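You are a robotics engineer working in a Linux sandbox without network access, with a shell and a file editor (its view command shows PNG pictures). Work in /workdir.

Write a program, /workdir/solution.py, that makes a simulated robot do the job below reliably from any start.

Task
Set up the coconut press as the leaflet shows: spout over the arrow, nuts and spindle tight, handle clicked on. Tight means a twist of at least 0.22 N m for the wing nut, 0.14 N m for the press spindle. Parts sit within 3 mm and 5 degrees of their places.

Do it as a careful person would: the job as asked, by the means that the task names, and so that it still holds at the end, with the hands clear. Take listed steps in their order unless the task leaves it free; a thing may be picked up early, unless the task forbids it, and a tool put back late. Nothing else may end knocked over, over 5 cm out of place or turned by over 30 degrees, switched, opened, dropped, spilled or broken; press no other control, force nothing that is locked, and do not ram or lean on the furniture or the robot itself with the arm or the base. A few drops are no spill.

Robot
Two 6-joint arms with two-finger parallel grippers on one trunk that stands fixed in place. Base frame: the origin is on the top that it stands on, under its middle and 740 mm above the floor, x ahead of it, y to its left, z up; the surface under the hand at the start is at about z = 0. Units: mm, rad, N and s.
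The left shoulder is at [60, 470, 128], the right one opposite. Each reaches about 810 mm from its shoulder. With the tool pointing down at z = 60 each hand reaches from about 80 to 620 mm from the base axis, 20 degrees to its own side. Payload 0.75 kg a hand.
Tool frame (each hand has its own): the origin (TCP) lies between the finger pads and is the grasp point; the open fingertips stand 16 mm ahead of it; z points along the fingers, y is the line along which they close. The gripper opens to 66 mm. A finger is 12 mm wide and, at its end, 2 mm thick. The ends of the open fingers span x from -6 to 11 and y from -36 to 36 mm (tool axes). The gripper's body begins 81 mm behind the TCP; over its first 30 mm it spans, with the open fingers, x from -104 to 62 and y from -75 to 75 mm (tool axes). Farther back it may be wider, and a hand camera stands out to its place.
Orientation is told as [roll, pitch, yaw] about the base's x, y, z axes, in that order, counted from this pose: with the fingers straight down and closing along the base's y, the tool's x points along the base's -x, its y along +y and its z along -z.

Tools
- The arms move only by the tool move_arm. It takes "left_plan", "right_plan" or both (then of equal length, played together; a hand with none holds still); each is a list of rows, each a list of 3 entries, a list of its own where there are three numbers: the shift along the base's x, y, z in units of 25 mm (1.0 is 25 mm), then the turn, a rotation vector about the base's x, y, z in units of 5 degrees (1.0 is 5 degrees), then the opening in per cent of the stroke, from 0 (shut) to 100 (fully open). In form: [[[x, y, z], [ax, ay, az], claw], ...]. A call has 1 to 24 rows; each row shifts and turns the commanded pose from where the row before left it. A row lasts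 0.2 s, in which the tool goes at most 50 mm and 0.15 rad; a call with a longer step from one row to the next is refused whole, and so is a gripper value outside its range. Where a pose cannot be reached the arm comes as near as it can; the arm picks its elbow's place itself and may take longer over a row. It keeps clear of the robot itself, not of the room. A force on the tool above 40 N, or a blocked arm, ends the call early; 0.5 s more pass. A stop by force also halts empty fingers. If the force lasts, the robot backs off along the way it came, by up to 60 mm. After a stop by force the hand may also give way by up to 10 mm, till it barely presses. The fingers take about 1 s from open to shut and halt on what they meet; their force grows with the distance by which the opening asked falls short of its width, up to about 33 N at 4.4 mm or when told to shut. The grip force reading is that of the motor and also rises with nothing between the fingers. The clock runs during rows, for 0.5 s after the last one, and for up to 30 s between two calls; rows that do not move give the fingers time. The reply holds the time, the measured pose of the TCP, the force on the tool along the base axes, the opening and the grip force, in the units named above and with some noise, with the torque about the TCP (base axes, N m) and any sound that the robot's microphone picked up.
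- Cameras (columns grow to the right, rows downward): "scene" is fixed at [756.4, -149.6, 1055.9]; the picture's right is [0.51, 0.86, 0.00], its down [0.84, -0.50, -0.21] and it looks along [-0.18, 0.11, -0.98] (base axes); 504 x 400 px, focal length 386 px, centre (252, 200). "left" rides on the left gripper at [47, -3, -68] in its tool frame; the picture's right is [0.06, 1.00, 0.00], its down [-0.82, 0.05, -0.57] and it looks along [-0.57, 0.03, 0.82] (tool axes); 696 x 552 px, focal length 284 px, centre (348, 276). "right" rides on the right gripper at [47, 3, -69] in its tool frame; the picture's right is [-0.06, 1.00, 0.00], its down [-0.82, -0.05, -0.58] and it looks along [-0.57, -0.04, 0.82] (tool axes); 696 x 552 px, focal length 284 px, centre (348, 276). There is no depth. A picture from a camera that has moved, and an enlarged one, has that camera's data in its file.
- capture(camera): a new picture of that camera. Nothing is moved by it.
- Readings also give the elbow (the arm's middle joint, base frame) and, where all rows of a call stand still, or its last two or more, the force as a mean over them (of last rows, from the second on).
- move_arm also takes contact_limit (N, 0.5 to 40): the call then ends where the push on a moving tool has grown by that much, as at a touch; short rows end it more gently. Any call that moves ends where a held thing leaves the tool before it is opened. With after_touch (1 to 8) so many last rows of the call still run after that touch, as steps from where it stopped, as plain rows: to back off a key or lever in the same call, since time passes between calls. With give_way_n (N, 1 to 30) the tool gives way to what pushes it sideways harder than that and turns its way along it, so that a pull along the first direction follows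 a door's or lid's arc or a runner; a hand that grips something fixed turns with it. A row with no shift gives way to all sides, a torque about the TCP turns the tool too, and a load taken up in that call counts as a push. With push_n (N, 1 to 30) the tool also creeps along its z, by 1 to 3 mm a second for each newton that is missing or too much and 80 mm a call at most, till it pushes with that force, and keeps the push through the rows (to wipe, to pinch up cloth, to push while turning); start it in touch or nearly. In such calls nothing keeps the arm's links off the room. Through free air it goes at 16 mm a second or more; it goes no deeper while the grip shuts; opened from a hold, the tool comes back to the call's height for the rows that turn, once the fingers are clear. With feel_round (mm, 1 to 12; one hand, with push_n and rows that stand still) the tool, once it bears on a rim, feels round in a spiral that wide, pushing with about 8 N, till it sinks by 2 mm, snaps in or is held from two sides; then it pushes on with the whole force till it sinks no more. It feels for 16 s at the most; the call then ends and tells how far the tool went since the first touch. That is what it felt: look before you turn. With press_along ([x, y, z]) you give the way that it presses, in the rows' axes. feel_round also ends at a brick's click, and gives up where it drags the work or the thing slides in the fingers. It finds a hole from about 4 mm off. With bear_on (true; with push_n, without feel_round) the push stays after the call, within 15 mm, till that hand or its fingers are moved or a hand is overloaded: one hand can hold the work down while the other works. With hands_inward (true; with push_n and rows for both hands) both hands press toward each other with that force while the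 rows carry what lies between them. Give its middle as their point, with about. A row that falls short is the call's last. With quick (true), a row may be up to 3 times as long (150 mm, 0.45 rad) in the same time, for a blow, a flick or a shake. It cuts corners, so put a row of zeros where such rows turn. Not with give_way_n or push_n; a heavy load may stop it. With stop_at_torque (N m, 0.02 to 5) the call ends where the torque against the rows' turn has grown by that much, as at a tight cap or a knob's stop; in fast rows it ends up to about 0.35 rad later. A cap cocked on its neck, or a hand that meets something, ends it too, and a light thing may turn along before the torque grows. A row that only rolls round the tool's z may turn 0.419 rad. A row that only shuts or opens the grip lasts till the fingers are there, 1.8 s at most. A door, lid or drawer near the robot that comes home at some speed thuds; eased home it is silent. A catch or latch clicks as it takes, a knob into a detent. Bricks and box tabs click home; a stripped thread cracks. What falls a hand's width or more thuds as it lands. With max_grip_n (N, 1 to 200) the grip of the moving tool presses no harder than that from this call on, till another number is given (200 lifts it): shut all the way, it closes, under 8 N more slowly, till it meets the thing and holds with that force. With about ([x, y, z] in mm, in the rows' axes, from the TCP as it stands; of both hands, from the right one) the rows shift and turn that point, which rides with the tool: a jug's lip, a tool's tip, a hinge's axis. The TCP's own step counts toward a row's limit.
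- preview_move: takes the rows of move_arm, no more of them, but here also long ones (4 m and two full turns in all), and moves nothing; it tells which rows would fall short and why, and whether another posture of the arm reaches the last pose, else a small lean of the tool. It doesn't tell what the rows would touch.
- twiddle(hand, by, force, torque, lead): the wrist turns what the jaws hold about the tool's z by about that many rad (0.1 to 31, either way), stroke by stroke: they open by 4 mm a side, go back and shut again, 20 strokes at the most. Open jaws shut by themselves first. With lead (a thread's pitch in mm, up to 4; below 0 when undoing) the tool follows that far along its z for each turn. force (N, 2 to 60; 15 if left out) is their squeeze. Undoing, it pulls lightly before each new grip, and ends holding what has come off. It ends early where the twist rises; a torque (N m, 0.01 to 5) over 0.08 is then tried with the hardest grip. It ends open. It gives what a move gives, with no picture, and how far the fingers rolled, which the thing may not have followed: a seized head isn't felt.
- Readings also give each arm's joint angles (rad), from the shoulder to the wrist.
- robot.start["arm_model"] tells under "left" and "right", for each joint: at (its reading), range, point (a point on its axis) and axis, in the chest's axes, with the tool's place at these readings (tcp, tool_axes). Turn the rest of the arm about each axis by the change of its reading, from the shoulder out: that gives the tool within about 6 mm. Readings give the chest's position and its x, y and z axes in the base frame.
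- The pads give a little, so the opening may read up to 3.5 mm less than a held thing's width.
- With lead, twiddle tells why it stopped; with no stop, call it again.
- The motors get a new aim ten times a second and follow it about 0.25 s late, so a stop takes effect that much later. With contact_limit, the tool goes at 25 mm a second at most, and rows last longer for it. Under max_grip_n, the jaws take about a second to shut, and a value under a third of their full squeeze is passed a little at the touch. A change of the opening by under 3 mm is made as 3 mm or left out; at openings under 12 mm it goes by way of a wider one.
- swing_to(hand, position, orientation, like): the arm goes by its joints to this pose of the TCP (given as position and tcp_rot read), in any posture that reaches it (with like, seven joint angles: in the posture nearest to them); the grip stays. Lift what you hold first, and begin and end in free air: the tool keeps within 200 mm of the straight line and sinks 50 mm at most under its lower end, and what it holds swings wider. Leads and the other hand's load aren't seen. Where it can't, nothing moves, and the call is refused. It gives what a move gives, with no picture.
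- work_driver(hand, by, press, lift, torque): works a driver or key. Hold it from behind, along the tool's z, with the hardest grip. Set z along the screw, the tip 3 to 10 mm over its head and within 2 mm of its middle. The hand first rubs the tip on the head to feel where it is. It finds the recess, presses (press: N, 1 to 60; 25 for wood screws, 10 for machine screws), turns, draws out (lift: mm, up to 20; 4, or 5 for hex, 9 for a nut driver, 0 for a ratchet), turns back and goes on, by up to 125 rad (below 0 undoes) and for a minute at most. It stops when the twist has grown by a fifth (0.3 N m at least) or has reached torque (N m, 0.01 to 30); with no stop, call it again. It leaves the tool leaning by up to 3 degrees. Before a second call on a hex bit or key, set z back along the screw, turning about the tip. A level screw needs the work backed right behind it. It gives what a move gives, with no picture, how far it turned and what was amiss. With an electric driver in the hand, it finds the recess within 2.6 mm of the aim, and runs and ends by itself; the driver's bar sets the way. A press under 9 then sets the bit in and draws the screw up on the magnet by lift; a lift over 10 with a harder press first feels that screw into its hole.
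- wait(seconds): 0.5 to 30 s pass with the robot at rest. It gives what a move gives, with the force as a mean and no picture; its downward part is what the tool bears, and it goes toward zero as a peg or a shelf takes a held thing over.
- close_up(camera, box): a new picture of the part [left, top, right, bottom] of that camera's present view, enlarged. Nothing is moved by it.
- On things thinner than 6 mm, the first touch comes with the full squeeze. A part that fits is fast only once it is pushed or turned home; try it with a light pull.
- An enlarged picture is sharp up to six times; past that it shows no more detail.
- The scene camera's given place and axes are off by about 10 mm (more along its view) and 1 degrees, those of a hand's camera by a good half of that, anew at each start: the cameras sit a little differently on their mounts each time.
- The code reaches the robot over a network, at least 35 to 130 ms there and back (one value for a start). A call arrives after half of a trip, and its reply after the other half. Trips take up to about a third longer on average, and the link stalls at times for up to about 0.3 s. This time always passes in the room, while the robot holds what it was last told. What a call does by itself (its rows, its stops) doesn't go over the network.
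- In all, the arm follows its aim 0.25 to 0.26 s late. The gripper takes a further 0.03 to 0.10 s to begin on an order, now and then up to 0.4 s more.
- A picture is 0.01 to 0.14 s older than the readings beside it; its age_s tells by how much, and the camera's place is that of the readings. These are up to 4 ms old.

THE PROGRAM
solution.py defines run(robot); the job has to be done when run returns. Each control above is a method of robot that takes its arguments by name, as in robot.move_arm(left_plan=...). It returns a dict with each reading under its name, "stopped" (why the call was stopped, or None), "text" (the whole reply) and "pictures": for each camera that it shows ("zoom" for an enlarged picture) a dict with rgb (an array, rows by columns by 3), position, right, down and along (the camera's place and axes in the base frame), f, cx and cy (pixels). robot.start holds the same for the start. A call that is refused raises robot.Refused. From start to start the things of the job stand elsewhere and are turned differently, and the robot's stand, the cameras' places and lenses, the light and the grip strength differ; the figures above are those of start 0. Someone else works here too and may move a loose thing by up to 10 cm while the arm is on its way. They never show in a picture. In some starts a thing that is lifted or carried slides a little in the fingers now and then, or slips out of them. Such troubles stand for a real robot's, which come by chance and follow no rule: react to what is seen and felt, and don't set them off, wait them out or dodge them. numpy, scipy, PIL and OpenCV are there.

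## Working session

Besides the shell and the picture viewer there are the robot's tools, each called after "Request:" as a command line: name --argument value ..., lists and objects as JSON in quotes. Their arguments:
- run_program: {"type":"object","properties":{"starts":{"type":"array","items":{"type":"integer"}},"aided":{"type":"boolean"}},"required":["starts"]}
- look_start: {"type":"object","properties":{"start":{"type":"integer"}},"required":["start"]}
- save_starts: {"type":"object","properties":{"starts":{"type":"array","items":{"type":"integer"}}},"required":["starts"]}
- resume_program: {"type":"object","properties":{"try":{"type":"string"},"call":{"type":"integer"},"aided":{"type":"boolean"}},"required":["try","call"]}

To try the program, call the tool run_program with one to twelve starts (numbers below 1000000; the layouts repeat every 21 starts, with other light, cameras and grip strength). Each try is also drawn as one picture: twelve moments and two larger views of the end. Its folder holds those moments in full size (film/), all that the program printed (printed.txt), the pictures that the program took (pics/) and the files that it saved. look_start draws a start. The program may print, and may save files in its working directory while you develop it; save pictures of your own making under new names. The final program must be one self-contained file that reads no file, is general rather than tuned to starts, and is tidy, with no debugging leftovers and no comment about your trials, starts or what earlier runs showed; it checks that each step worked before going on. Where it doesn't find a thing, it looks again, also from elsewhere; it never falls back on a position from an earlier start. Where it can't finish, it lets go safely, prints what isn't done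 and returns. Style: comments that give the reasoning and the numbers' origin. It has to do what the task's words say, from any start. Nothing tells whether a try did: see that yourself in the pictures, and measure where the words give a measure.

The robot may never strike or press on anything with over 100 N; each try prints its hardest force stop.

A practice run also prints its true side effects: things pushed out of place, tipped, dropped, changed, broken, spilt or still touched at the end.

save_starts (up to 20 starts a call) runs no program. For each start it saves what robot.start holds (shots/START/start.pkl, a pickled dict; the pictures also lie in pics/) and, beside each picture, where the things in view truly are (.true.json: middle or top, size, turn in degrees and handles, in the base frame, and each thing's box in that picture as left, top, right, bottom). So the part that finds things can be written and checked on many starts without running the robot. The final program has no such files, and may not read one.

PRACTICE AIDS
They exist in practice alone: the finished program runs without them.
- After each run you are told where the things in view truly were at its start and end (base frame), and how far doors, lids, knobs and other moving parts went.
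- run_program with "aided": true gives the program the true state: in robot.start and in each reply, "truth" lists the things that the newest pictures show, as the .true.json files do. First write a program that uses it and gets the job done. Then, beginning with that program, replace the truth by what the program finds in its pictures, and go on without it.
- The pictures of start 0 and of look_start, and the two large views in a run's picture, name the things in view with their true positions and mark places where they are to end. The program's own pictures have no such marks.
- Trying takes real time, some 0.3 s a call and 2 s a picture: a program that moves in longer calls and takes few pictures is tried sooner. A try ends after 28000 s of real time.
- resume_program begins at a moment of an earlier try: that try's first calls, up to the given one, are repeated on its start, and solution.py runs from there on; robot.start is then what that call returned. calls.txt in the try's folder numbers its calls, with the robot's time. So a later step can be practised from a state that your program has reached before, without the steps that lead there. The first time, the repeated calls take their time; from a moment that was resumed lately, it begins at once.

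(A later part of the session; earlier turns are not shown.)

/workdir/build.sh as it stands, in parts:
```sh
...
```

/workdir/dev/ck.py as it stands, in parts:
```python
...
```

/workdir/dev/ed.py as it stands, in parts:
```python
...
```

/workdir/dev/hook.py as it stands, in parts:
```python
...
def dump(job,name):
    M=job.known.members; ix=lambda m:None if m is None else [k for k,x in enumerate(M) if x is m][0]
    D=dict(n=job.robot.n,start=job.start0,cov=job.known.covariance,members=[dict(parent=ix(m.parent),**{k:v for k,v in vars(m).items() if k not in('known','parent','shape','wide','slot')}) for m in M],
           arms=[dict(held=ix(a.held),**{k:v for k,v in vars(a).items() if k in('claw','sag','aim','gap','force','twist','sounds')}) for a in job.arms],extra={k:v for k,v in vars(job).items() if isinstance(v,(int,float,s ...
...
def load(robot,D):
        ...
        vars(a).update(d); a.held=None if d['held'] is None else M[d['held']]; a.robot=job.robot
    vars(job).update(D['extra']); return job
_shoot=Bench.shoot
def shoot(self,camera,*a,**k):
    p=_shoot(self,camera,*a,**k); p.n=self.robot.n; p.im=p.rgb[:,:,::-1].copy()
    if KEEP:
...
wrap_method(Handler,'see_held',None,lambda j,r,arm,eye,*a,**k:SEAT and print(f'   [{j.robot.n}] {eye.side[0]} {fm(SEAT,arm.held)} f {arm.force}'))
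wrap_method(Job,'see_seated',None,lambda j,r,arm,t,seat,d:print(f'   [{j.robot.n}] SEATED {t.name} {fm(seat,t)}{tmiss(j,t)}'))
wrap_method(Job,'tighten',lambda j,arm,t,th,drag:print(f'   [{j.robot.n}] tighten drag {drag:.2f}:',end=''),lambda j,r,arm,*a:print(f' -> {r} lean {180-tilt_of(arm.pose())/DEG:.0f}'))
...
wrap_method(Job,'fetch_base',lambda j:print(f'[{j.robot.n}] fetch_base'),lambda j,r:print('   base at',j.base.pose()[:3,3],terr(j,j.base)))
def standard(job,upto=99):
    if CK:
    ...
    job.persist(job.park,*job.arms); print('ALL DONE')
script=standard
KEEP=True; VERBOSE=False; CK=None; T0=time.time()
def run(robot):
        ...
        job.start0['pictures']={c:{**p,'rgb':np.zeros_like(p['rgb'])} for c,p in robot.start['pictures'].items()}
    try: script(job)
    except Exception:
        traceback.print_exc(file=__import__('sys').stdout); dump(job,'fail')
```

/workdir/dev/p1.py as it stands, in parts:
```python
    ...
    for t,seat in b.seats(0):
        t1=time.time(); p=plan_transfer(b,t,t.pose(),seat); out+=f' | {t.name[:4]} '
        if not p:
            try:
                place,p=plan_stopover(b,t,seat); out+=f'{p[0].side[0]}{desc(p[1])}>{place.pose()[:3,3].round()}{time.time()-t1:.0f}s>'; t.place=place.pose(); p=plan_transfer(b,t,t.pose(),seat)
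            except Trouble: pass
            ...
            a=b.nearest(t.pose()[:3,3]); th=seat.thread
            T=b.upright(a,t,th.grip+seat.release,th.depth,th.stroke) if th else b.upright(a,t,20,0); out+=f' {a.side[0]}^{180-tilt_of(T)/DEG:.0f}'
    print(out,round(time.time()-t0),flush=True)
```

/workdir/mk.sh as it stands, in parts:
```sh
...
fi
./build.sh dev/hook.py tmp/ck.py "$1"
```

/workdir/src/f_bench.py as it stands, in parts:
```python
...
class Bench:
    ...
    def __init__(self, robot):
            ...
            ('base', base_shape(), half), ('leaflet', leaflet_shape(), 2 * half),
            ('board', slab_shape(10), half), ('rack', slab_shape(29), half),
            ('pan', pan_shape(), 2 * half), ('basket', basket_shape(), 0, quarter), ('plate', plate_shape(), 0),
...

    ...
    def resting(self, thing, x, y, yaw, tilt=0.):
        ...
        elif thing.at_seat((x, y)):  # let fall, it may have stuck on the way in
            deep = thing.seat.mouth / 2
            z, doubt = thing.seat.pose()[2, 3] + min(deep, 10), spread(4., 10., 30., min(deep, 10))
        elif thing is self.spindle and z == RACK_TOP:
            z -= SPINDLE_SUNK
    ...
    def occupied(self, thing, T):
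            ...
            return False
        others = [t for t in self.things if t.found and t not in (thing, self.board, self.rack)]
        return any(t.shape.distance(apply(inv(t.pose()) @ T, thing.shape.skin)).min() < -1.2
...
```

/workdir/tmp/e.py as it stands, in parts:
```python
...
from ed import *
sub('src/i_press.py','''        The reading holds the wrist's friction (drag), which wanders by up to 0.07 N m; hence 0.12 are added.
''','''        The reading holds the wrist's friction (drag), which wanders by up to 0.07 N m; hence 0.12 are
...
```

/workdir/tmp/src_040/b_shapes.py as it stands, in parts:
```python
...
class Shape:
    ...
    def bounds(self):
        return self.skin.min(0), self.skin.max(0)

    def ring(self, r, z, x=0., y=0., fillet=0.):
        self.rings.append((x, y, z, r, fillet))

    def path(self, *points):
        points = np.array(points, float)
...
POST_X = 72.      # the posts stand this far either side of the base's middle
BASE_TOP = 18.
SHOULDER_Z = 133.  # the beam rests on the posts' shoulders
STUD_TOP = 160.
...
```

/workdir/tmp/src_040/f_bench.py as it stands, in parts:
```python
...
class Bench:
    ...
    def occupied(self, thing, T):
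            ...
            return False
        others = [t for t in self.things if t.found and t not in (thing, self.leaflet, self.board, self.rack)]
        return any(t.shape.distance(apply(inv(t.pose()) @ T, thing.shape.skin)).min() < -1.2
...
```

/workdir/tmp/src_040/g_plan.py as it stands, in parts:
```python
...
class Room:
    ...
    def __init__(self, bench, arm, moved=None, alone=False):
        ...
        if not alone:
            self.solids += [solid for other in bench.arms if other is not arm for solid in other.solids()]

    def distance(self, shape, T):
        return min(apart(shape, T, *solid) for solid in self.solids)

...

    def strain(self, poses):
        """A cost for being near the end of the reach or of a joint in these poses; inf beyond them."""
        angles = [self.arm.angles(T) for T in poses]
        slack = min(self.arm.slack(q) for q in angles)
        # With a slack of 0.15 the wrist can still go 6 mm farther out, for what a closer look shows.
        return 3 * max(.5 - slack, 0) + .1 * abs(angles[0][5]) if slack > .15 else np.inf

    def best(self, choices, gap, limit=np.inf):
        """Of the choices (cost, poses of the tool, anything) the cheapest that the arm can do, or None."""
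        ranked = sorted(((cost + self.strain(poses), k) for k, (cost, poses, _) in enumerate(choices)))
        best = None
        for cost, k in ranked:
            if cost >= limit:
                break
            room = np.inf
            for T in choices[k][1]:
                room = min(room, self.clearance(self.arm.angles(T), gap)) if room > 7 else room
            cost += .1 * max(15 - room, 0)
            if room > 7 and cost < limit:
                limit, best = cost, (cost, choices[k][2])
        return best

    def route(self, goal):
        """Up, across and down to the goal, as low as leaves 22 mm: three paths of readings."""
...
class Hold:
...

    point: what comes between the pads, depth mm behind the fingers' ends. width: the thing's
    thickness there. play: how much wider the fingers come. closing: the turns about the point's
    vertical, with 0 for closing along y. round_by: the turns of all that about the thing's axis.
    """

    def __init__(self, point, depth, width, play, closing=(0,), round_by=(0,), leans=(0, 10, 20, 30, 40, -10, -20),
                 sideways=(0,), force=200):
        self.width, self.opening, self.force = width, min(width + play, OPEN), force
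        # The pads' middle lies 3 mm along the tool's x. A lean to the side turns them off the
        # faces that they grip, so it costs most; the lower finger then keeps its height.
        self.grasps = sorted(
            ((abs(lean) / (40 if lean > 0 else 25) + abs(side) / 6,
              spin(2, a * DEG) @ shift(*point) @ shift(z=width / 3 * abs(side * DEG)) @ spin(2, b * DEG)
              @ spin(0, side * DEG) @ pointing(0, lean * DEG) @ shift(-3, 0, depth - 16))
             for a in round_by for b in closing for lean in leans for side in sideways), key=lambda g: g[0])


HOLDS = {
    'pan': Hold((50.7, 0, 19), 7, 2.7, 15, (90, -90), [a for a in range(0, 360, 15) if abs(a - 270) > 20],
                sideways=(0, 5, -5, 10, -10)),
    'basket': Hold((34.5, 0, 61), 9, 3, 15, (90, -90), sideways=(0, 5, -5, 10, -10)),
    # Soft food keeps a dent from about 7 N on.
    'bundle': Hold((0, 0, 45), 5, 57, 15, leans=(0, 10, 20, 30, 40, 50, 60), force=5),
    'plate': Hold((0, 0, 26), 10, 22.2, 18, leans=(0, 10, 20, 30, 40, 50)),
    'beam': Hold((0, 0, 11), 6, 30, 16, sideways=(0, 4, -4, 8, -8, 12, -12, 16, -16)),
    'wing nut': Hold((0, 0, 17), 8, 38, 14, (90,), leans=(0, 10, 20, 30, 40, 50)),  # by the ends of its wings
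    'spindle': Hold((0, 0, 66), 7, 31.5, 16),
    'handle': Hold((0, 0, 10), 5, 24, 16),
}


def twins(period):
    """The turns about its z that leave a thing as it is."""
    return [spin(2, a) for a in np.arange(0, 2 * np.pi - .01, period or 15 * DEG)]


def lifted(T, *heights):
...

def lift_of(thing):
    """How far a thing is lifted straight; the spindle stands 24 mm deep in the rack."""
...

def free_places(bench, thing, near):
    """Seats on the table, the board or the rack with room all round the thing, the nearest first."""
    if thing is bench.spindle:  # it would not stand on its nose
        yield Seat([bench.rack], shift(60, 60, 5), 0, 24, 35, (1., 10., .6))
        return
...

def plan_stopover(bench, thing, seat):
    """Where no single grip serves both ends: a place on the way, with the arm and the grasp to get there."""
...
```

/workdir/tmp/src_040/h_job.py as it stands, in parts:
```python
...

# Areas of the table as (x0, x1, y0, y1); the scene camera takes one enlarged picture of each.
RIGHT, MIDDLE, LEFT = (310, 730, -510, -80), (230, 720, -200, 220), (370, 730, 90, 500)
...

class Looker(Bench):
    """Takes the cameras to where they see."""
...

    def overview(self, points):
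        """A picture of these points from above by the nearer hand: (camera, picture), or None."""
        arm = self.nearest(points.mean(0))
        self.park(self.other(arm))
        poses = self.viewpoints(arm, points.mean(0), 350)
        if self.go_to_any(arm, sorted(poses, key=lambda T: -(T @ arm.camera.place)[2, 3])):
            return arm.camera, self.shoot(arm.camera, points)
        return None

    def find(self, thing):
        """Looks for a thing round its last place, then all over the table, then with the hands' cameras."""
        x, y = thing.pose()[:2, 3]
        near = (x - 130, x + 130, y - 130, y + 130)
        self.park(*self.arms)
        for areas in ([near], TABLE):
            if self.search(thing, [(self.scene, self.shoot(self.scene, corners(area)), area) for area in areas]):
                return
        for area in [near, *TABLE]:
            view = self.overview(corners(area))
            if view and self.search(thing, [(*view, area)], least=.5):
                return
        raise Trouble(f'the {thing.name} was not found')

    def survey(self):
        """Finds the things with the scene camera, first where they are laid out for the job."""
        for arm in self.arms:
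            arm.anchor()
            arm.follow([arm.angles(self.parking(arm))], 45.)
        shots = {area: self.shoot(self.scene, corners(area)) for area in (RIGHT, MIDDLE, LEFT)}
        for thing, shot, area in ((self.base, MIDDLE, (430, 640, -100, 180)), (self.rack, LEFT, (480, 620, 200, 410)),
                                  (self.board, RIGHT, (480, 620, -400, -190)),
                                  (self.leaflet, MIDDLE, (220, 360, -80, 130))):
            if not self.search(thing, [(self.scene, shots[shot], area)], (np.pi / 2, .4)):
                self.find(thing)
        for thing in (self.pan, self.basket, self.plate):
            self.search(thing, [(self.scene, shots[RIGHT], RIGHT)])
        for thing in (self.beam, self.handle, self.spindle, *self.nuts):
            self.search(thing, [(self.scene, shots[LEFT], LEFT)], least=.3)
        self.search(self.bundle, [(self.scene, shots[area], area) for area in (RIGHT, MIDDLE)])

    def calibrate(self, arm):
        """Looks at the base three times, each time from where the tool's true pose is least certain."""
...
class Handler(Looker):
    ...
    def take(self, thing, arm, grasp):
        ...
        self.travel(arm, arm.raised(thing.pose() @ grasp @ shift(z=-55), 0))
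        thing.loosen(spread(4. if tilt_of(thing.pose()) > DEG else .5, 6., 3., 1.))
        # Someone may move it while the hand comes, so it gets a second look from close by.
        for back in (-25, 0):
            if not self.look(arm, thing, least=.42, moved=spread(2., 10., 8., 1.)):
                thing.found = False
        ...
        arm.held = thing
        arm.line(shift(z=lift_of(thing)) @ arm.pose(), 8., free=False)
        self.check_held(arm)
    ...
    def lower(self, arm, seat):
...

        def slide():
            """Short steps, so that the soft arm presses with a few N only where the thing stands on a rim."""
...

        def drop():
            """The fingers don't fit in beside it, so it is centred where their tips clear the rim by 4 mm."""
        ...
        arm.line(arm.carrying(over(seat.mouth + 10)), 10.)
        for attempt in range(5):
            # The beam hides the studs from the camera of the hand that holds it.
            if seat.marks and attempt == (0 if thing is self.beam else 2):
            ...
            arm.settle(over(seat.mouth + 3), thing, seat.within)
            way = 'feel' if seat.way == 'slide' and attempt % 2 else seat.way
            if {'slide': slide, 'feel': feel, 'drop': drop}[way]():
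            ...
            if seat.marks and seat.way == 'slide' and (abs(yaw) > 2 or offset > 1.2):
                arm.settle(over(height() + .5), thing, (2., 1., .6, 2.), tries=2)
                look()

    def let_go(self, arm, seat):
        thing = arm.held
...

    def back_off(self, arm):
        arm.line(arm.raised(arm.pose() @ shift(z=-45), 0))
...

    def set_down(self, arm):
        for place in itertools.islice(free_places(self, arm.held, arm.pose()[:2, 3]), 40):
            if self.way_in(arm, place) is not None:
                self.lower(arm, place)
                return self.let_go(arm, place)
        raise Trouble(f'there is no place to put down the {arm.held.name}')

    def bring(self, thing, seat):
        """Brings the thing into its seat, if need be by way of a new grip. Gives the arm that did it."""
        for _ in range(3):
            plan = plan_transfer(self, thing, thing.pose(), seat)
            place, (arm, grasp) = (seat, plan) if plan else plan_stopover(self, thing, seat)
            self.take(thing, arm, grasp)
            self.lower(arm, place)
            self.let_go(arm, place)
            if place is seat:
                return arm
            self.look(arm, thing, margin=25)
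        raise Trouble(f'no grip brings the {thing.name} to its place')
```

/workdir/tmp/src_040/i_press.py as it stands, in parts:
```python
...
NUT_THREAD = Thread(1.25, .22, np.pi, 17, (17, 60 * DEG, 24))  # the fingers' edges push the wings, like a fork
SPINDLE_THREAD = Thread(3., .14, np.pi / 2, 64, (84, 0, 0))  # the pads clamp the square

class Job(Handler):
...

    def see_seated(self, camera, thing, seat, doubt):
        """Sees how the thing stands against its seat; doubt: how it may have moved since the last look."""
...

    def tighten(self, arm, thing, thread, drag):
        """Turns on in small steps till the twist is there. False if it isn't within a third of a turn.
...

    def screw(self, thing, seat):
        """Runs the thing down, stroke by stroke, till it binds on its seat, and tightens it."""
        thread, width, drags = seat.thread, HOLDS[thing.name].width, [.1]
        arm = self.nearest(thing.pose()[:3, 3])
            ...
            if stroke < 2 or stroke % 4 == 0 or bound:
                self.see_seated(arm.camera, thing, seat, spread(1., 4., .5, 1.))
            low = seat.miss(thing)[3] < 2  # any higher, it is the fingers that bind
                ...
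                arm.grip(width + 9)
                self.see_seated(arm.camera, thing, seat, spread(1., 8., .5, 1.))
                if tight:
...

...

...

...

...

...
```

```bash
cd /workdir; sed -n 126,139p src/b_shapes.py; python - <<'E'
import sys; sys.path.insert(0,'dev')
from ed import *
sub('src/f_bench.py',"t not in (thing, self.board, self.rack)]","t not in (thing, self.leaflet, self.board, self.rack)]")
sub('src/f_bench.py',"slab_shape(10), half), ('rack', slab_shape(29)","slab_shape(BOARD_TOP), half), ('rack', slab_shape(RACK_TOP)")
sub('src/f_bench.py','''            deep = thing.seat.mouth / 2
            z, doubt = thing.seat.pose()[2, 3] + min(deep, 10), spread(4., 10., 30., min(deep, 10))
''','''            short = min(thing.seat.mouth / 2, 10)
            z, doubt = thing.seat.pose()[2, 3] + short, spread(4., 10., 30., short)
''')
sub('src/b_shapes.py','''        return self.skin.min(0), self.skin.max(0)
''','''        return self.skin.min(0), self.skin.max(0)

    @functools.cached_property
    def radius(self):
        return norm(self.skin[:, :2], axis=1).max()
''')
sub('src/b_shapes.py','BASE_TOP = 18.\n','BOARD_TOP, RACK_TOP, BASE_TOP = 10., 29., 18.\nSPINDLE_SUNK = 24.  # it stands that deep in a hole of the rack\n')
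# planning
cut('src/g_plan.py','    def strain(self, poses):','    def route(','''    def strain(self, poses):
        """A cost for being near the end of the reach or of a joint in these poses; inf beyond them."""
        angles = [self.arm.angles(T) for T in poses]
        slack = min(self.arm.slack(q) for q in angles)
        return 3 * max(.5 - slack, 0) + .1 * abs(angles[0][5]) if slack > self.least_slack else np.inf

    def best(self, choices, gap, limit=np.inf):
        """Of the choices (cost, poses of the tool, anything) the cheapest that the arm can do, or None."""
        ranked = sorted(((cost + self.strain(poses), k) for k, (cost, poses, _) in enumerate(choices)))
        best = None
        for cost, k in ranked:
            if cost >= limit:
                break
            room = np.inf
            for T in choices[k][1]:
                room = min(room, self.clearance(self.arm.angles(T), gap)) if room > self.least_room else room
            cost += .1 * max(15 - room, 0)
            if room > self.least_room and cost < limit:
                limit, best = cost, (cost, choices[k][2])
        return best

''')
sub('src/g_plan.py','''for solid in other.solids()]
''','''for solid in other.solids()]
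        # A plan keeps some 4 mm of reach and of room in hand for how the thing comes to sit in the fingers.
        self.least_slack, self.least_room = (.07, 3.) if arm.held else (.15, 7.)
''')
cut('src/g_plan.py','''    point: what comes between the pads''','def twins(','''    point: what comes between the pads, depth mm behind the fingers' ends. width: the thing's
    thickness there. play: how much wider the fingers come. closing: the turns about the point's
    vertical, with 0 for closing along y. round_by: the turns of all that about the thing's axis.
    Each grasp has a cost and the tool's pose on the thing as it is taken and as it is carried.
    """

    def __init__(self, point, depth, width, play, closing=(0,), round_by=(0,), leans=(-20, 40), sideways=(0,),
                 force=200):
        def grasp(a, b, lean, side):
            # The lower finger keeps its height, and the pads' middle lies 3 mm along the tool's x.
            return (spin(2, a * DEG) @ shift(*point) @ shift(z=width / 3 * abs(side * DEG)) @ spin(2, b * DEG)
                    @ spin(0, side * DEG) @ pointing(0, lean * DEG) @ shift(-3, 0, depth - 16))

        self.width, self.opening, self.force = width, min(width + play, OPEN), force
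        # A lean to the side costs most: the pads meet the faces askew and tip the thing till they lie flat.
        self.grasps = sorted(
            ((abs(lean) / (40 if lean > 0 else 25) + abs(side) / 6, grasp(a, b, lean, side), grasp(a, b, lean, 0))
             for a in round_by for b in closing for lean in range(leans[0], leans[1] + 1, 10 if round_by[1:] else 5)
             for side in {*sideways, *np.negative(sideways)}), key=lambda g: g[0])


HOLDS = {
    'pan': Hold((50.7, 0, 19), 7, 2.7, 15, (90, -90), [a for a in range(0, 360, 15) if abs(a - 270) > 20],
                sideways=(0, 5, 10)),
    'basket': Hold((34.5, 0, 61), 9, 3, 15, (90, -90), leans=(-40, 50), sideways=(0, 5, 10)),
    # Soft food keeps a dent from about 7 N on.
    'bundle': Hold((0, 0, 45), 5, 57, 15, leans=(0, 60), force=5),
    'plate': Hold((0, 0, 26), 10, 22.2, 18, leans=(0, 50)),
    'beam': Hold((0, 0, 11), 6, 30, 16, sideways=(0, 4, 8, 12, 16)),
    'wing nut': Hold((0, 0, 17), 8, 38, 14, (90,), leans=(-50, 60)),  # by the ends of its wings
    'spindle': Hold((0, 0, 66), 7, 31.5, 16, leans=(-50, 50)),
    'handle': Hold((0, 0, 10), 5, 24, 16),
}


''')
cut('src/g_plan.py','def lift_of(thing):','def free_places(','''def lift_of(thing, T):
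    """How far a thing is lifted straight from the pose T."""
    if thing.at_seat(T[:3, 3]):
        return thing.seat.rise - (T - thing.seat.pose())[2, 3]
    return SPINDLE_SUNK + 11 if thing.name == 'spindle' else 20


def plan_transfer(bench, thing, start, seat):
    """The arm, the grasp and its number with which to take the thing from the pose start to the seat, or None."""
    hold, limit, plan = HOLDS[thing.name], np.inf, None
    for arm in bench.arms:
        here, there = Room(bench, arm, {thing: start}, alone=True), Room(bench, arm, {thing: None}, alone=True)
        for number, (cost, taken, carried) in enumerate(hold.grasps):
            if cost >= limit:
                break
            cost += .5 * thing.grasps_tried.count((arm.side, number))  # what failed once may fail again
            takes = [(cost, lifted(start @ S @ taken, 0, lift_of(thing, start)), S @ taken) for S in twins(thing.period)]
            puts = [(0., lifted(goal @ carried, seat.release, seat.rise), None) for goal in seat.goals()]
            least = min(there.strain(poses) for _, poses, _ in puts)
            take = least < np.inf and here.best(takes, hold.opening, limit - least)
            put = take and there.best(puts, hold.width + 10, limit - take[0])
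            if put:
                limit, plan = take[0] + put[0], (arm, take[1], number)
    return plan


''')
sub('src/g_plan.py',"yield Seat([bench.rack], shift(60, 60, 5), 0, 24, 35, (1., 10., .6))","yield Seat([bench.rack], shift(60, 60, RACK_TOP - SPINDLE_SUNK), 0, SPINDLE_SUNK, 35, (1., 10., .6))")
# finding
cut('src/h_job.py','# Areas of the table as','class Looker','''# Areas as (x0, x1, y0, y1): where the things are laid out for the job, and the whole table.
RIGHT, MIDDLE, LEFT = (310, 730, -510, -80), (230, 720, -200, 220), (370, 730, 90, 500)
TABLE = (180, 740, -600, 600)


def corners(area):
    return np.array([(x, y, z) for x in area[:2] for y in area[2:] for z in (0, 60)], float)


def tiles(area, side):
    """The area in equal parts of at most that side."""
    xs, ys = (np.linspace(a, b, 1 + int(np.ceil((b - a) / side))) for a, b in (area[:2], area[2:]))
    return [(*x, *y) for x in zip(xs, xs[1:]) for y in zip(ys, ys[1:])]


''')
cut('src/h_job.py','    def overview(self, points):','    def calibrate(','''    def overview(self, points):
        """A picture of these points from above by the nearer hand: (camera, picture), or None."""
        arm = self.nearest(points.mean(0))
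        self.park(self.other(arm))
        poses = self.viewpoints(arm, points.mean(0), 300)
        if not self.go_to_any(arm, sorted(poses, key=lambda T: -(T @ arm.camera.place)[2, 3])):
            return None
        arm.grip(OPEN)  # shut fingers hide a third of the view
        return arm.camera, self.shoot(arm.camera, points)

    def find(self, thing):
        """Looks for a thing round its last place, then all over the table; from afar, then with the hands."""
        last = thing.pose()[:2, 3]
        side = np.clip(8 * thing.shape.radius, 150, 400)  # so that it is at least 60 pixels wide
        areas = [tuple(np.add.outer(last, (-side / 2, side / 2)).flat)]
        areas += sorted(tiles(TABLE, side), key=lambda area: norm(corners(area).mean(0)[:2] - last))
        for some in (areas[:len(areas) // 4 + 1], areas[len(areas) // 4 + 1:]):
            self.park(*self.arms)
            for area in some:
                if self.search(thing, [(self.scene, self.shoot(self.scene, corners(area)), area)], least=.5, fallen=True):
                    return
            for area in some:
                view = self.overview(corners(area))
                if view and self.search(thing, [(*view, area)], least=.5, fallen=True):
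                    return
        raise Trouble(f'the {thing.name} was not found')

    def survey(self):
        """Finds the things with the scene camera, first where they are laid out for the job."""
        for arm in self.arms:
            arm.anchor()
            arm.follow([arm.angles(self.parking(arm))], 45.)
        shots = {area: self.shoot(self.scene, corners(area)) for area in (RIGHT, MIDDLE, LEFT)}
        for thing, shot, area in ((self.base, MIDDLE, (430, 640, -100, 180)), (self.rack, LEFT, (480, 620, 200, 410)),
                                  (self.board, RIGHT, (480, 620, -400, -190)),
                                  (self.leaflet, MIDDLE, (220, 360, -80, 130))):
            if not self.search(thing, [(self.scene, shots[shot], area)], (np.pi / 2, .4)):
                self.find(thing)
        right, middle, left = ([(self.scene, picture, area)] for area, picture in shots.items())
        x, y = self.rack.pose()[:2, 3]
        closer = [(self.scene, self.shoot(self.scene, corners(area)), area)
                  for area in tiles((x - 140, x + 140, y - 140, y + 140), 150)]
        for slab, things, views in ((self.board, (self.pan, self.basket, self.plate), right),
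                                    (self.board, (self.bundle,), right + middle),
                                    (self.rack, (self.beam, self.handle), left),
                                    (self.rack, (self.spindle, *self.nuts), closer)):
            for thing in things:
                if not self.search(thing, views):
                    thing.place = slab.pose()  # where a wider search will begin

''')
sub('src/h_job.py',"thing.loosen(spread(4. if tilt_of(thing.pose()) > DEG else .5, 6., 3., 1.))","thing.loosen(in_axes(thing.pose(), spread(4. if tilt_of(thing.pose()) > DEG else .5, 6., 3., 1.)))")
sub('src/h_job.py',"least=.42, moved=spread(2., 10., 8., 1.)):","least=.42, moved=in_axes(thing.pose(), spread(2., 10., 8., 1.))):")
sub('src/h_job.py',"lift_of(thing)) @ arm.pose()","lift_of(thing, thing.pose())) @ arm.pose()")
cut('src/h_job.py','        def slide():','        def drop():','''        def home():
            look()
            return height() < seat.release + (.8 if seat.thread else 2)

        def slide():
            """Each step mends the drift of the last. Where it meets a rim, the soft arm presses with a few N."""
            sag = arm.sag.copy()
            for z in [*(z for z in seat.mouth - np.array([-1, 2, 10, 20]) if z > seat.release + 1), seat.release - 1]:
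                arm.settle(over(z), thing, seat.within, tries=4)
                if height() > z + 3:
                    break
            arm.sag = sag  # what a touch seems to tell of it is wrong
            arm.relax()
            if home():
                return True
            if seat.marks and seat.miss(thing)[2] < 1.5:
                arm.press(3, 4)
                return home()
            return False

        def feel():
            """The spiral makes a thing creep in the fingers; only the beam, with its two studs, gets several."""
            for _ in range(4 if thing is self.beam else 1):
                before = height()
                arm.press(6 if thing is self.beam else 4, 6, feel_round=2 if thing in self.nuts else 3)
                if home():
                    return True
                if height() > before - 1:
                    break
            return False

''')
sub('src/h_job.py',"        for attempt in range(5):\n            # The beam hides","        for attempt in range(6):\n            # The beam hides")
sub('src/h_job.py',"way = 'feel' if seat.way == 'slide' and attempt % 2 else seat.way","way = 'feel' if seat.way == 'slide' and attempt in (2, 4) else seat.way")
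sub('src/h_job.py','''                arm.settle(over(height() + .5), thing, (2., 1., .6, 2.), tries=2)
                look()
''','''                arm.settle(over(seat.release + 1), thing, (2., 1., .6, 1.), tries=3)
                look()
''')
cut('src/h_job.py','    def set_down(self, arm):','','''    def set_down(self, arm):
        """Puts the held thing on a free place; failing that, straight down on whatever is under it."""
        thing = arm.held
        places = itertools.islice(free_places(self, thing, arm.pose()[:2, 3]), 40)
        for place in itertools.islice((place for place in places if self.way_in(arm, place) is not None), 2):
            try:
                self.lower(arm, place)
            except Trouble as trouble:
                print(f'Mishap: {trouble}.')
                continue
            return self.let_go(arm, place)
        for _ in range(4):  # a call goes down by 80 mm at the most
            before = arm.pose()[2, 3]
            arm.press(2, 24)
            if arm.pose()[2, 3] > before - 5:
                break
        self.let_go(arm)
        thing.found = False

    def bring(self, thing):
        """Brings the thing into its seat, if need be by way of a new grip. Gives the arm that did it."""
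        for _ in range(3):
            plan = plan_transfer(self, thing, thing.pose(), thing.seat)
            place, (arm, grasp, number) = (thing.seat, plan) if plan else plan_stopover(self, thing)
            thing.grasps_tried.append((arm.side, number))
            self.take(thing, arm, grasp)
            self.lower(arm, place)
            self.let_go(arm, place)
            thing.grasps_tried.pop()
            if place is thing.seat:
                return arm
            self.look(arm, thing, margin=25)
        raise Trouble(f'no grip brings the {thing.name} to its place')
''')
cut('src/h_job.py','    def let_go(self, arm, seat):','    def back_off','''    def let_go(self, arm, seat=None):
        thing = arm.held
        arm.grip(HOLDS[thing.name].opening, max_grip_n=200)
        arm.held = None
        if seat and seat.way == 'drop':
            thing.put(seat.parent, seat.place, spread(.2, 1., 3., .5))
        else:
            thing.hand_to(seat and seat.parent)
            thing.loosen(spread(2., 2., 1., 1.5))
        self.back_off(arm)

''')
cut('src/g_plan.py','def plan_stopover(','','''def plan_stopover(bench, thing):
    """Where no single grip serves both ends: a place on the way, with the plan to get there."""
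    near = (thing.pose()[:2, 3] + 2 * thing.seat.pose()[:2, 3]) / 3
    for place in itertools.islice(free_places(bench, thing, near), 25):
        plan = plan_transfer(bench, thing, thing.pose(), place)
        if plan and plan_transfer(bench, thing, place.pose(), thing.seat):
            return place, plan
    thing.found = False  # it may not have been the thing at all
    raise Trouble(f'the {thing.name} is out of reach')
''')
E
```

```text
            radius = np.hypot(P[:, 0] - x, P[:, 1] - y)
            d = np.minimum(d, np.max([radius - r, bore - radius - 99 * (bore == 0), z0 - P[:, 2], P[:, 2] - z1], 0))
        return d


# The sizes were measured in close-ups. Each origin lies under the middle of the thing's foot.
POST_X = 72.      # the posts stand this far either side of the base's middle
BASE_TOP = 18.
SHOULDER_Z = 133.  # the beam rests on the posts' shoulders
STUD_TOP = 160.
BEAM_HIGH = 18.
PAN_FLOOR = 3.5
```

```bash
cd /workdir; python - <<'E'
import sys; sys.path.insert(0,'dev')
from ed import *
f='src/i_press.py'
sub('src/b_shapes.py','BEAM_HIGH = 18.\n','BEAM_HIGH, BUNDLE_HIGH = 18., 55.\n')
sub(f,"(84, 0, 0))","(85.5, 0, 0))")
cut(f,'    def see_seated(','    def tighten(','''    def see_seated(self, camera, thing, doubt=spread(1., 4., .5, 1.)):
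        """Sees how the thing stands against its seat; doubt: how it may have moved since the last look."""
        thing.loosen(doubt)
        picture = self.shoot(camera, thing.skin(), 25)
        self.observe_turn(camera, picture, thing)
        if not self.observe(camera, picture, thing, moved=spread(4., 15., 3., 3.)):
            thing.found = False
            raise Trouble(f'the {thing.name} is not where it was put')
        self.observe_turn(camera, picture, thing)
        for mark in thing.seat.marks:
            self.observe(camera, picture, mark, least=.5)

    def centre(self, bundle):
        """The bundle bounces aside as it lands; shut fingertips on its top drag it back to the middle."""
        seat = bundle.seat
        top = shift(*apply(seat.pose(), (0, 0, BUNDLE_HIGH)))
        poses = [(abs(lean - 20) / 40, top @ pointing(yaw * DEG, lean * DEG) @ shift(-8.8, 0, -16))
                 for yaw in range(0, 360, 15) for lean in (10, 20, 30)]
        for arm in sorted(self.arms, key=lambda arm: norm((arm.pose() - top)[:3, 3])):
            best = Room(self, arm, {bundle: None}, alone=True).best([(c, lifted(T, 0, 45), T) for c, T in poses], 0)
            if best:
                break
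        else:
            raise Trouble('neither hand gets into the basket')
        self.park(self.other(arm))
        self.travel(arm, shift(z=45) @ best[1])
        for attempt in range(8):
            arm.grip(OPEN)
            # Only its top shows, which tells little of its tilt and height; a flat foot settles these.
            bundle.put(seat.parent, seat.place, spread(.1, 1., 3., .3))
            if not self.look(arm, bundle, *seat.marks, margin=25, least=.3):
                bundle.found = False
                raise Trouble('the bundle does not lie in the basket')
            way = ((seat.pose() + self.basket.pose()) / 2 - bundle.pose())[:3, 3] * (1, 1, 0)
            if norm(way) < 1.1 + .15 * attempt or attempt == 7:
                return
            arm.grip(0)
            arm.drag(shift(*-way) @ best[1], way + 1.5 * unit(way))  # pads and cloth give by 1.5 mm first
            arm.line(shift(z=45) @ arm.pose(), 8., free=False)

''')
sub(f,"    def screw(self, thing, seat):","    def screw(self, thing):")
sub(f,"        thread, width, drags = seat.thread, HOLDS","        seat, thread, width, drags = thing.seat, thing.seat.thread, HOLDS")
sub(f,"self.see_seated(arm.camera, thing, seat, spread(1., 4., .5, 1.))","self.see_seated(arm.camera, thing)")
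sub(f,"self.see_seated(arm.camera, thing, seat, spread(1., 8., .5, 1.))","self.see_seated(arm.camera, thing)")
sub(f,"self.see_seated(arm.camera, thing, seat, spread(1., 2., .5, 1.))","self.see_seated(arm.camera, thing)")
sub(f,"    def click(self, thing, seat):","    def click(self, thing):")
sub(f,"    def sits(self, thing, seat):","    def sits(self, thing):")
sub(f,"        tilt, yaw, offset, height = seat.miss(thing)\n        if thing is self.bundle:\n            return offset < 7 and height < 10","        seat = thing.seat\n        tilt, yaw, offset, height = seat.miss(thing)\n        if thing is self.bundle:\n            return tilt < 15 and offset < 7 and height < 10")
cut(f,'    def mount(self','    def seats(','''    def seated(self, thing):
        """Like sits; but a thing that is there and seems not to sit first gets a look from the best side."""
        place = thing.pose()[:3, 3]
        if thing.at_seat(place) and not self.sits(thing):
            arm = self.nearest(place)
            self.park(self.other(arm))
            if self.watch(arm, thing, thing.seat.marks):
                self.see_seated(arm.camera, thing)
        return self.sits(thing)

    def mount(self, thing):
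        if not thing.found:
            self.find(thing)
        if not self.seated(thing):
            arm = self.bring(thing)
            if thing is not self.bundle:
                self.see_seated(arm.camera, thing, spread(0, 0, 0, 0))
            if not self.seated(thing):
                raise Trouble(f'the {thing.name} does not sit right')
        thing.hand_to(thing.seat.parent)
        if thing is self.bundle:
            self.centre(thing)
        elif thing.seat.thread:
            self.screw(thing)
        elif thing is self.handle:
            self.click(thing)

    def check(self):
        """With the hands clear, sees that what shows of the press is still in place."""
        self.park(*self.arms)
        for thing in (self.pan, self.beam, *self.nuts, self.handle):
            self.see_seated(self.scene, thing, spread(.5, 1., .5, .5))
            if not self.sits(thing):
                raise Trouble(f'the {thing.name} has left its place')

''')
sub(f,"shift(z=floor + 55)","shift(z=floor + BUNDLE_HIGH)")
sub(f,"7.8, 'feel', NUT_THREAD))","7.8, thread=NUT_THREAD))")
sub(f,"            except Trouble as trouble:\n                print(f'Mishap","            except (Trouble, self.robot.Refused) as trouble:\n                print(f'Mishap")
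cut(f,'        raise last','','''        raise Trouble(last)

    def prepare(self):
        """Finds all things, calibrates the arms, fetches the base and gives each part its seat."""
        self.persist(self.survey)
        for arm in self.arms:
            self.persist(self.calibrate, arm)
        for thing in self.things:
            if not thing.found:
                self.persist(self.find, thing)
        self.persist(self.fetch_base)
        for thing, seat in self.seats(self.persist(self.arrow_turn)):
            thing.seat = seat

    def give_up(self):
        try:
            self.persist(self.recover)
        except Trouble:
            print('The hands could not be taken clear.')
            for arm in self.arms:
                arm.grip(OPEN)


def run(robot):
    job = Job(robot)
    left = [job.pan, job.basket, job.bundle, job.plate, job.beam, *job.nuts, job.spindle, job.handle]
    try:
        job.prepare()
        while left:
            job.persist(job.mount, left[0])
            left.pop(0)
        job.persist(job.check)
        print('The press is set up.')
    except Trouble as trouble:
        print(f"Gave up: {trouble}. Not done: {', '.join([thing.name for thing in left] + ['the last check'])}.")
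        job.give_up()
''')
sub(f,'"""The parts in the leaflet\'s order, each with its seat; the sizes are those of the shapes."""','"""Each part with its seat, as the leaflet shows it; the sizes are those of the shapes."""')
h='dev/hook.py'
sub(h,"lambda j,r,arm,t,seat,d:print(f'   [{j.robot.n}] SEATED {t.name} {fm(seat,t)}{tmiss(j,t)}')","lambda j,r,cam,t,*d:print(f'   [{j.robot.n}] SEATED {t.name} {fm(t.seat,t)}{tmiss(j,t)}')")
sub(h,"('known','parent','shape','wide','slot')","('known','parent','shape','wide','slot','seat')")
cut(h,'def standard(','script=standard','''_arrow=Looker.arrow_turn
def arrow_turn(j): j.arrow=float(_arrow(j)); return j.arrow
Looker.arrow_turn=arrow_turn
wrap_method(Arm,'drag',lambda a,T,way:print(f'   drag {way[:2]}'+tmiss(JOB,JOB.bundle)))
wrap_method(Job,'centre',None,lambda j,r,t:print('   centred',fm(t.seat,t),tmiss(j,t)))
def standard(job,upto=99):
    if CK:
        for a in job.arms:
            if not a.held: a.anchor()
    if not hasattr(job,'arrow'):
        job.prepare(); job.done=0; print('arrow',job.arrow); dump(job,'0prep')
    for k,(thing,seat) in enumerate(job.seats(job.arrow)):
        if k<job.done or k>=upto: continue
        job.persist(job.mount,thing); job.done=k+1; dump(job,f"{k+1}{thing.name.split()[-1]}")
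    if upto>=9: job.persist(job.check); print('ALL DONE')
''')
sub(h,"    vars(job).update(D['extra']); return job","""    vars(job).update(D['extra'])
    if hasattr(job,'arrow'):
        for t,s in job.seats(job.arrow): t.seat=s
    return job""")
sub(h,"    try: script(job)\n","    global JOB; JOB=job\n    try: script(job)\n")
sub(h,"dump(job,'fail')\n","dump(job,'fail')\n    print(' '*4000)\n")
p='dev/p1.py'
sub(p,"        t1=time.time(); p=","        t.seat=seat; t1=time.time(); p=")
sub(p,"plan_stopover(b,t,seat)","plan_stopover(b,t)")
sub(p,"th.grip+seat.release,th.depth,th.stroke)","th.grip+seat.release,stroke=th.stroke)")
E
./mk.sh dev/r0.py; cd dev; (OMP_NUM_THREADS=1 python p1.py 0 1 2 3 4 5 6 7 8 9 > ../tmp/p1a.txt 2>&1 &  OMP_NUM_THREADS=1 python p1.py 10 11 12 13 14 15 16 17 18 19 > ../tmp/p1b.txt 2>&1; wait); cat ../tmp/p1a.txt ../tmp/p1b.txt
```

```text
2204 solution.py
0 P0 [362.  24.] room 11 z57^50/0 z47^50/0 | pan r10/0 | bask r20/0 | bund r40/0 | plat r30/0 | beam l20/4 | wing l25/0 r^0 | wing l0/0 l^0 | spin l15/0 l^1 | hand l20/0 l^5 6
1 P0 [354.  27.] room 11 z57^50/0 z57^50/0 | pan r10/0 | bask r20/0 | bund r25/0 | plat r30/0 | beam l25/4 | wing l25/0 r^0 | wing l0/0 l^0 | spin l15/0 l^0 | hand l15/0 l^3 6
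2 P0 [348.  26.] room 11 z57^50/0 z47^50/0 | pan r0/0>[ 540. -240.   10.]4s>r10/0 | bask r20/0 | bund r20/0 | plat r25/0 | beam l30/0 | wing l25/0 r^0 | wing l0/0 l^0 | spin l15/0 l^0 | hand l15/0 l^2 10
3 P0 [386. -23.] room 11 z57^50/0 z47^50/0 | pan r10/0 | bask r15/0 | bund r20/0 | plat r15/0 | beam l35/4 | wing l40/0 r^0 | wing l10/0 l^0 | spin l30/0 r^5 | hand l35/0 r^9 5
4 P0 [362.  25.] room 11 z57^50/0 z78^60/0 | pan r10/0 | bask r20/0 | bund r25/0 | plat r35/0 | beam l15/8 | wing l25/0 r^0 | wing l0/0 l^0 | spin l15/0 l^1 | hand l20/0 l^5 6
5 P0 [363.  26.] room 11 z57^50/0 z58^60/0 | pan r30/0>[ 340. -440.    0.]3s>r10/0 | bask r20/0 | bund r25/0 | plat r30/0 | beam l30/0 | wing l25/0 r^0 | wing l0/0 l^0 | spin l20/0 l^1 | hand l20/0 l^5 9
6 P0 [369.  24.] room 11 z57^50/0 z47^50/0 | pan r10/0 | bask r20/0 | bund r25/0 | plat r30/0 | beam l15/8 | wing l25/0 r^0 | wing l0/0 l^0 | spin l20/0 l^2 | hand l20/0 l^6 7
7 P0 [361.  23.] room 11 z67^40/0 z47^50/0 | pan r10/-5 | bask r20/0 | bund r25/0 | plat r25/0 | beam l25/0 | wing l25/0 r^0 | wing l0/0 l^0 | spin l15/0 l^1 | hand l20/0 l^5 7
8 P0 [346.  26.] room 11 z67^50/0 z47^50/0 | pan r10/0 | bask r20/0 | bund r45/0 | plat r20/0 | beam l20/0 | wing l30/0 r^0 | wing l0/0 l^0 | spin l15/0 l^0 | hand l15/0 l^2 6
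9 P0 [364.  26.] room 11 z57^50/0 z47^50/0 | pan r10/0 | bask r20/0 | bund r25/0 | plat r30/0 | beam l30/0 | wing l30/0 r^0 | wing l0/0 l^0 | spin l15/0 l^1 | hand l20/0 l^5 6
10 P0 [378.  23.] room 11 z47^50/0 z48^60/0 | pan r0/0>[ 460. -200.   10.]2s>r10/0 | bask r20/0 | bund r25/0 | plat r30/0 | beam l20/4 | wing l30/0 r^0 | wing l0/0 l^0 | spin l20/0 l^4 | hand l20/0 l^7 9
11 P0 [369.  24.] room 11 z57^50/0 z68^60/0 | pan r0/0>[ 460. -200.   10.]1s>r10/0 | bask r20/0 | bund l45/0>[500.  80.   0.]1s>l15/0 | plat r30/0 | beam l15/4 | wing l30/0 r^0 | wing l0/0 l^0 | spin l20/0 l^2 | hand l20/0 l^6 8
12 P0 [353.  24.] room 11 z57^50/0 z48^60/0 | pan r10/0 | bask r20/0 | bund r20/0 | plat r20/0 | beam l15/8 | wing l25/0 r^0 | wing l0/0 l^0 | spin l15/0 l^0 | hand l20/0 l^4 6
13 P0 [360.  26.] room 11 z57^50/0 z47^50/0 | pan r30/0>[ 300. -400.    0.]3s>r10/0 | bask r20/0 | bund r25/0 | plat r30/0 | beam l15/8 | wing l25/0 r^0 | wing l0/0 l^0 | spin l15/0 l^1 | hand l15/0 l^4 9
14 P0 [368.  23.] room 11 z67^40/0 z47^50/0 | pan r10/0 | bask r20/0 | bund r25/0 | plat r25/0 | beam l20/0 | wing l25/0 r^0 | wing l0/0 l^0 | spin l20/0 l^2 | hand l20/0 l^6 6
15 P0 [384.  25.] room 11 z67^40/0 z47^50/0 | pan r20/0>[ 300. -400.    0.]3s>r10/0 | bask r20/0 | bund r25/0 | plat r35/0 | beam l30/0 | wing l30/0 r^0 | wing l0/0 l^0 | spin l20/0 l^4 | hand l25/0 l^8 10
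16 P0 [372.  27.] room 11 z57^50/0 z48^60/0 | pan r30/0>[540. -40.   0.]3s>r10/0 | bask r20/0 | bund r25/0 | plat r35/0 | beam l25/4 | wing l25/0 r^0 | wing l0/0 l^0 | spin l20/0 l^2 | hand l20/0 l^6 11
17 P0 [379.  26.] room 11 z67^50/0 z47^50/0 | pan r10/-10 | bask r20/0 | bund r25/0 | plat r35/0 | beam l30/4 | wing l30/0 r^0 | wing l0/0 l^0 | spin l20/0 l^3 | hand l20/0 l^7 7
18 P0 [363.  26.] room 11 z57^50/0 z67^50/0 | pan r10/10 | bask r20/0 | bund r25/0 | plat r35/0 | beam l25/4 | wing l25/0 r^0 | wing l0/0 l^0 | spin l15/0 l^1 | hand l20/0 l^5 7
19 P0 [363.  27.] room 11 z57^50/0 z47^50/0 | pan r20/0>[ 300. -400.    0.]3s>r10/0 | bask r20/0 | bund r25/0 | plat r30/0 | beam l15/8 | wing l25/0 r^0 | wing l0/0 l^0 | spin l15/0 l^1 | hand l15/0 l^4 9
```

```bash
cd /workdir; echo "VERBOSE=False" > dev/r0.py; cat > dev/r13.py <<'E'
_c=Bench.candidates
def cand(self,camera,picture,thing,area,turns):
    t=time.time(); f=_c(self,camera,picture,thing,area,turns)
    b=sorted(f,key=lambda x:-x[0])[:2]
    print(f'   [{picture.n}] cand {thing.name} {camera.name} tilt {turns[0][1]:.1f}',[(round(x[0],2),(camera.pose()@x[1])[:3,3].round()) for x in b],f'{time.time()-t:.1f}s'); return f
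Bench.candidates=cand
script=lambda j:standard(j,7)
E
./mk.sh dev/r13.py runs/040_start15/ck_fail.pkl
```

```text
resume at call 738
2211 solution.py
```

Request:
resume_program --try "040_start15" --call 738 --aided true

```text
start 15: the program ran to its end; ended at 1495 s after 21 calls; force stops 0; side effects: none; picture: runs/041_start15/film.png
truly, at the start (base frame, mm): coconut press base middle [512.0, 75.0, 80.0], turned 96.0 degrees; drip pan middle [624.0, -151.0, 23.0], turned -112.0 degrees; pierced basket middle [407.0, -312.0, 45.0], turned 96.0 degrees; grated coconut bundle middle [466.0, -178.0, 38.0], turned 87.0 degrees; pressing plate middle [608.0, -352.0, 28.0], turned -33.0 degrees; cross beam middle [644.0, 323.0, 41.0], turned 93.0 degrees; wing nut middle [567.0, 254.0, 40.0], turned 93.0 degrees; wing nut middle [564.0, 329.0, 40.0], turned 93.0 degrees; press spindle middle [481.0, 395.0, 49.0], turned 93.0 degrees; red press handle middle [466.0, 285.0, 37.0], turned 93.0 degrees; coconut press leaflet middle [208.0, 50.0, 133.0], turned 90.0 degrees; press parts board middle [548.0, -242.0, 5.0], turned 87.0 degrees; press parts rack middle [543.0, 338.0, 15.0], turned 93.0 degrees
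truly, at the end (base frame, mm): coconut press base middle [380.0, 25.0, 80.0], turned 88.0 degrees; drip pan middle [394.0, 25.0, 31.0], turned 87.0 degrees; pierced basket middle [379.0, 25.0, 57.0], turned -161.0 degrees; grated coconut bundle middle [379.0, 28.0, 50.0], turned 100.0 degrees; pressing plate middle [378.0, 24.0, 95.0], turned -66.0 degrees; cross beam middle [380.0, 26.0, 145.0], turned 87.0 degrees; wing nut middle [320.0, 210.0, 8.0], turned 96.0 degrees; wing nut middle [376.0, -47.0, 162.0], turned 10.0 degrees; press spindle middle [481.0, 395.0, 49.0], turned 93.0 degrees; red press handle middle [466.0, 285.0, 37.0], turned 93.0 degrees; press parts rack middle [543.0, 338.0, 15.0], turned 93.0 degrees; press parts board middle [548.0, -242.0, 5.0], turned 87.0 degrees
```

```bash
cd /workdir; cut -c1-200 runs/041_start15/printed.txt
```

```text
[740] find wing nut
   [744] cand wing nut scene tilt 0.0 [(np.float64(0.25), array([389., 135.,  -0.])), (np.float64(0.22), array([418., 131.,  -0.]))] 0.6s
   [744] cand wing nut scene tilt 1.6 [(np.float64(0.56), array([307., 212.,   9.])), (np.float64(0.4), array([438.,  21.,  27.]))] 0.8s
   found [307.4 211.8   8.8]  err [-1.6  2.5  0.7] yaw -20.1 tilt 90.6/90
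Mishap: the wing nut is out of reach.
[744] recover
[746] find wing nut
   [747] cand wing nut scene tilt 0.0 [(np.float64(0.27), array([383., 135.,  -0.])), (np.float64(0.23), array([389., 135.,   0.]))] 0.5s
   [747] cand wing nut scene tilt 1.6 [(np.float64(0.5), array([307., 212.,   9.])), (np.float64(0.4), array([308., 209.,  10.]))] 0.7s
   found [307.4 211.7   8.8]  err [-1.6  2.4  0.7] yaw -17.7 tilt 90.6/90
Mishap: the wing nut is out of reach.
[747] recover
[749] find wing nut
   [750] cand wing nut scene tilt 0.0 [(np.float64(0.26), array([386., 135.,  -1.])), (np.float64(0.25), array([385., 135.,   0.]))] 0.6s
   [750] cand wing nut scene tilt 1.6 [(np.float64(0.5), array([307., 212.,   9.])), (np.float64(0.36), array([322., 242.,  10.]))] 0.7s
   search wing nut False [307.4 211.7   8.8] 
   [751] cand wing nut scene tilt 0.0 [(np.float64(0.2), array([289., 271.,   0.])), (np.float64(0.18), array([288., 271.,   0.]))] 0.6s
   [751] cand wing nut scene tilt 1.6 [(np.float64(0.55), array([307., 212.,   9.])), (np.float64(0.49), array([189., 265.,   9.]))] 0.6s
   found [307.4 211.8   8.8]  err [-1.6  2.5  0.7] yaw -19.2 tilt 90.6/90
Mishap: the wing nut is out of reach.
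[751] recover
[753] find wing nut
   [754] cand wing nut scene tilt 0.0 [(np.float64(0.25), array([384., 135.,  -0.])), (np.float64(0.23), array([389., 135.,   0.]))] 0.6s
   [754] cand wing nut scene tilt 1.6 [(np.float64(0.5), array([307., 212.,   9.])), (np.float64(0.4), array([284., 262.,   8.]))] 0.8s
   search wing nut False [307.4 211.8   8.8] 
   [755] cand wing nut scene tilt 0.0 [(np.float64(0.21), array([289., 271.,   0.])), (np.float64(0.19), array([288., 271.,   0.]))] 0.6s
   [755] cand wing nut scene tilt 1.6 [(np.float64(0.54), array([307., 211.,   8.])), (np.float64(0.49), array([188., 265.,   9.]))] 0.6s
   found [307.5 211.4   8.8]  err [-1.5  2.3  0.7] yaw -14.7 tilt 90.7/90
Mishap: the wing nut is out of reach.
[755] recover
[757] find wing nut
   [758] cand wing nut scene tilt 0.0 [(np.float64(0.26), array([389., 135.,  -1.])), (np.float64(0.25), array([390., 135.,   0.]))] 0.5s
   [758] cand wing nut scene tilt 1.6 [(np.float64(0.49), array([307., 211.,   9.])), (np.float64(0.4), array([286., 262.,   8.]))] 0.7s
   search wing nut False [307.5 211.4   8.8] 
   [759] cand wing nut scene tilt 0.0 [(np.float64(0.19), array([287., 271.,  -1.])), (np.float64(0.19), array([289., 271.,   0.]))] 0.6s
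   [759] cand wing nut scene tilt 1.6 [(np.float64(0.53), array([307., 212.,   9.])), (np.float64(0.49), array([189., 265.,   9.]))] 0.6s
   found [307.4 211.7   8.8]  err [-1.6  2.4  0.7] yaw -16.9 tilt 90.5/90
Mishap: the wing nut is out of reach.
Traceback (most recent call last):
  File "solution.py", line 2200, in run
    try: script(job)
         ~~~~~~^^^^^
  File "solution.py", line 2211, in <lambda>
    script=lambda j:standard(j,7)
                    ~~~~~~~~^^^^^
  File "solution.py", line 2190, in standard
    job.persist(job.mount,thing); job.done=k+1; dump(job,f"{k+1}{thing.name.split()[-1]}")
    ~~~~~~~~~~~^^^^^^^^^^^^^^^^^
  File "solution.py", line 2040, in persist
    raise Trouble(last)
<run_path>.Trouble: the wing nut is out of reach
== fail done at call 759, sim 1493s real 1373s
                                                                                                                                                                                                        
```

```bash
cd /workdir/dev; cat > t1.py <<'E'
from off import *
D=load('041_start15',747); W=[t[2] for t in D['things'] if t[0]=='wing nut'][1]
ims=[]
for run,n in (('041_start15',747),('041_start15',751),('040_start15',535),('040_start15',555)):
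    D=load(run,n); m=Matcher(D['pic'],SH['wing nut']); sh,T,_=m.find(inv(D['campose'])@W,in_axes(W,spread(1,4,4,.5))+spread(2,15,0,0)); V=D['campose']@T
    print(n,round(sh,2),'roll',np.arcsin(V[2,0])/DEG,'tilt',tilt_of(V)/DEG)
    c=D['pic'].project(apply(T,(0,0,11))); r=30*D['pic'].f/T[2,3]; k=200/r
    M=np.array([[k,0,200-k*c[0]],[0,k,200-k*c[1]]]); im=cv2.warpAffine(D['pic'].rgb[:,:,::-1],M,(400,400),flags=cv2.INTER_CUBIC)
    for u in m.visible(T,2)[1]: cv2.circle(im,tuple(np.round(M@np.r_[u,1]).astype(int)),1,(0,255,0),-1)
    ims.append(im)
cv2.imwrite('/workdir/tmp/m.png',np.hstack(ims))
E
python t1.py
```

```text
747 0.53 roll -17.71674800900052 tilt 91.08007807885079
751 0.56 roll -19.57837374626659 tilt 90.87418465462805
535 0.56 roll -20.742312366737412 tilt 90.90205432669353
555 0.56 roll -21.1571402656712 tilt 90.51455593463291
```

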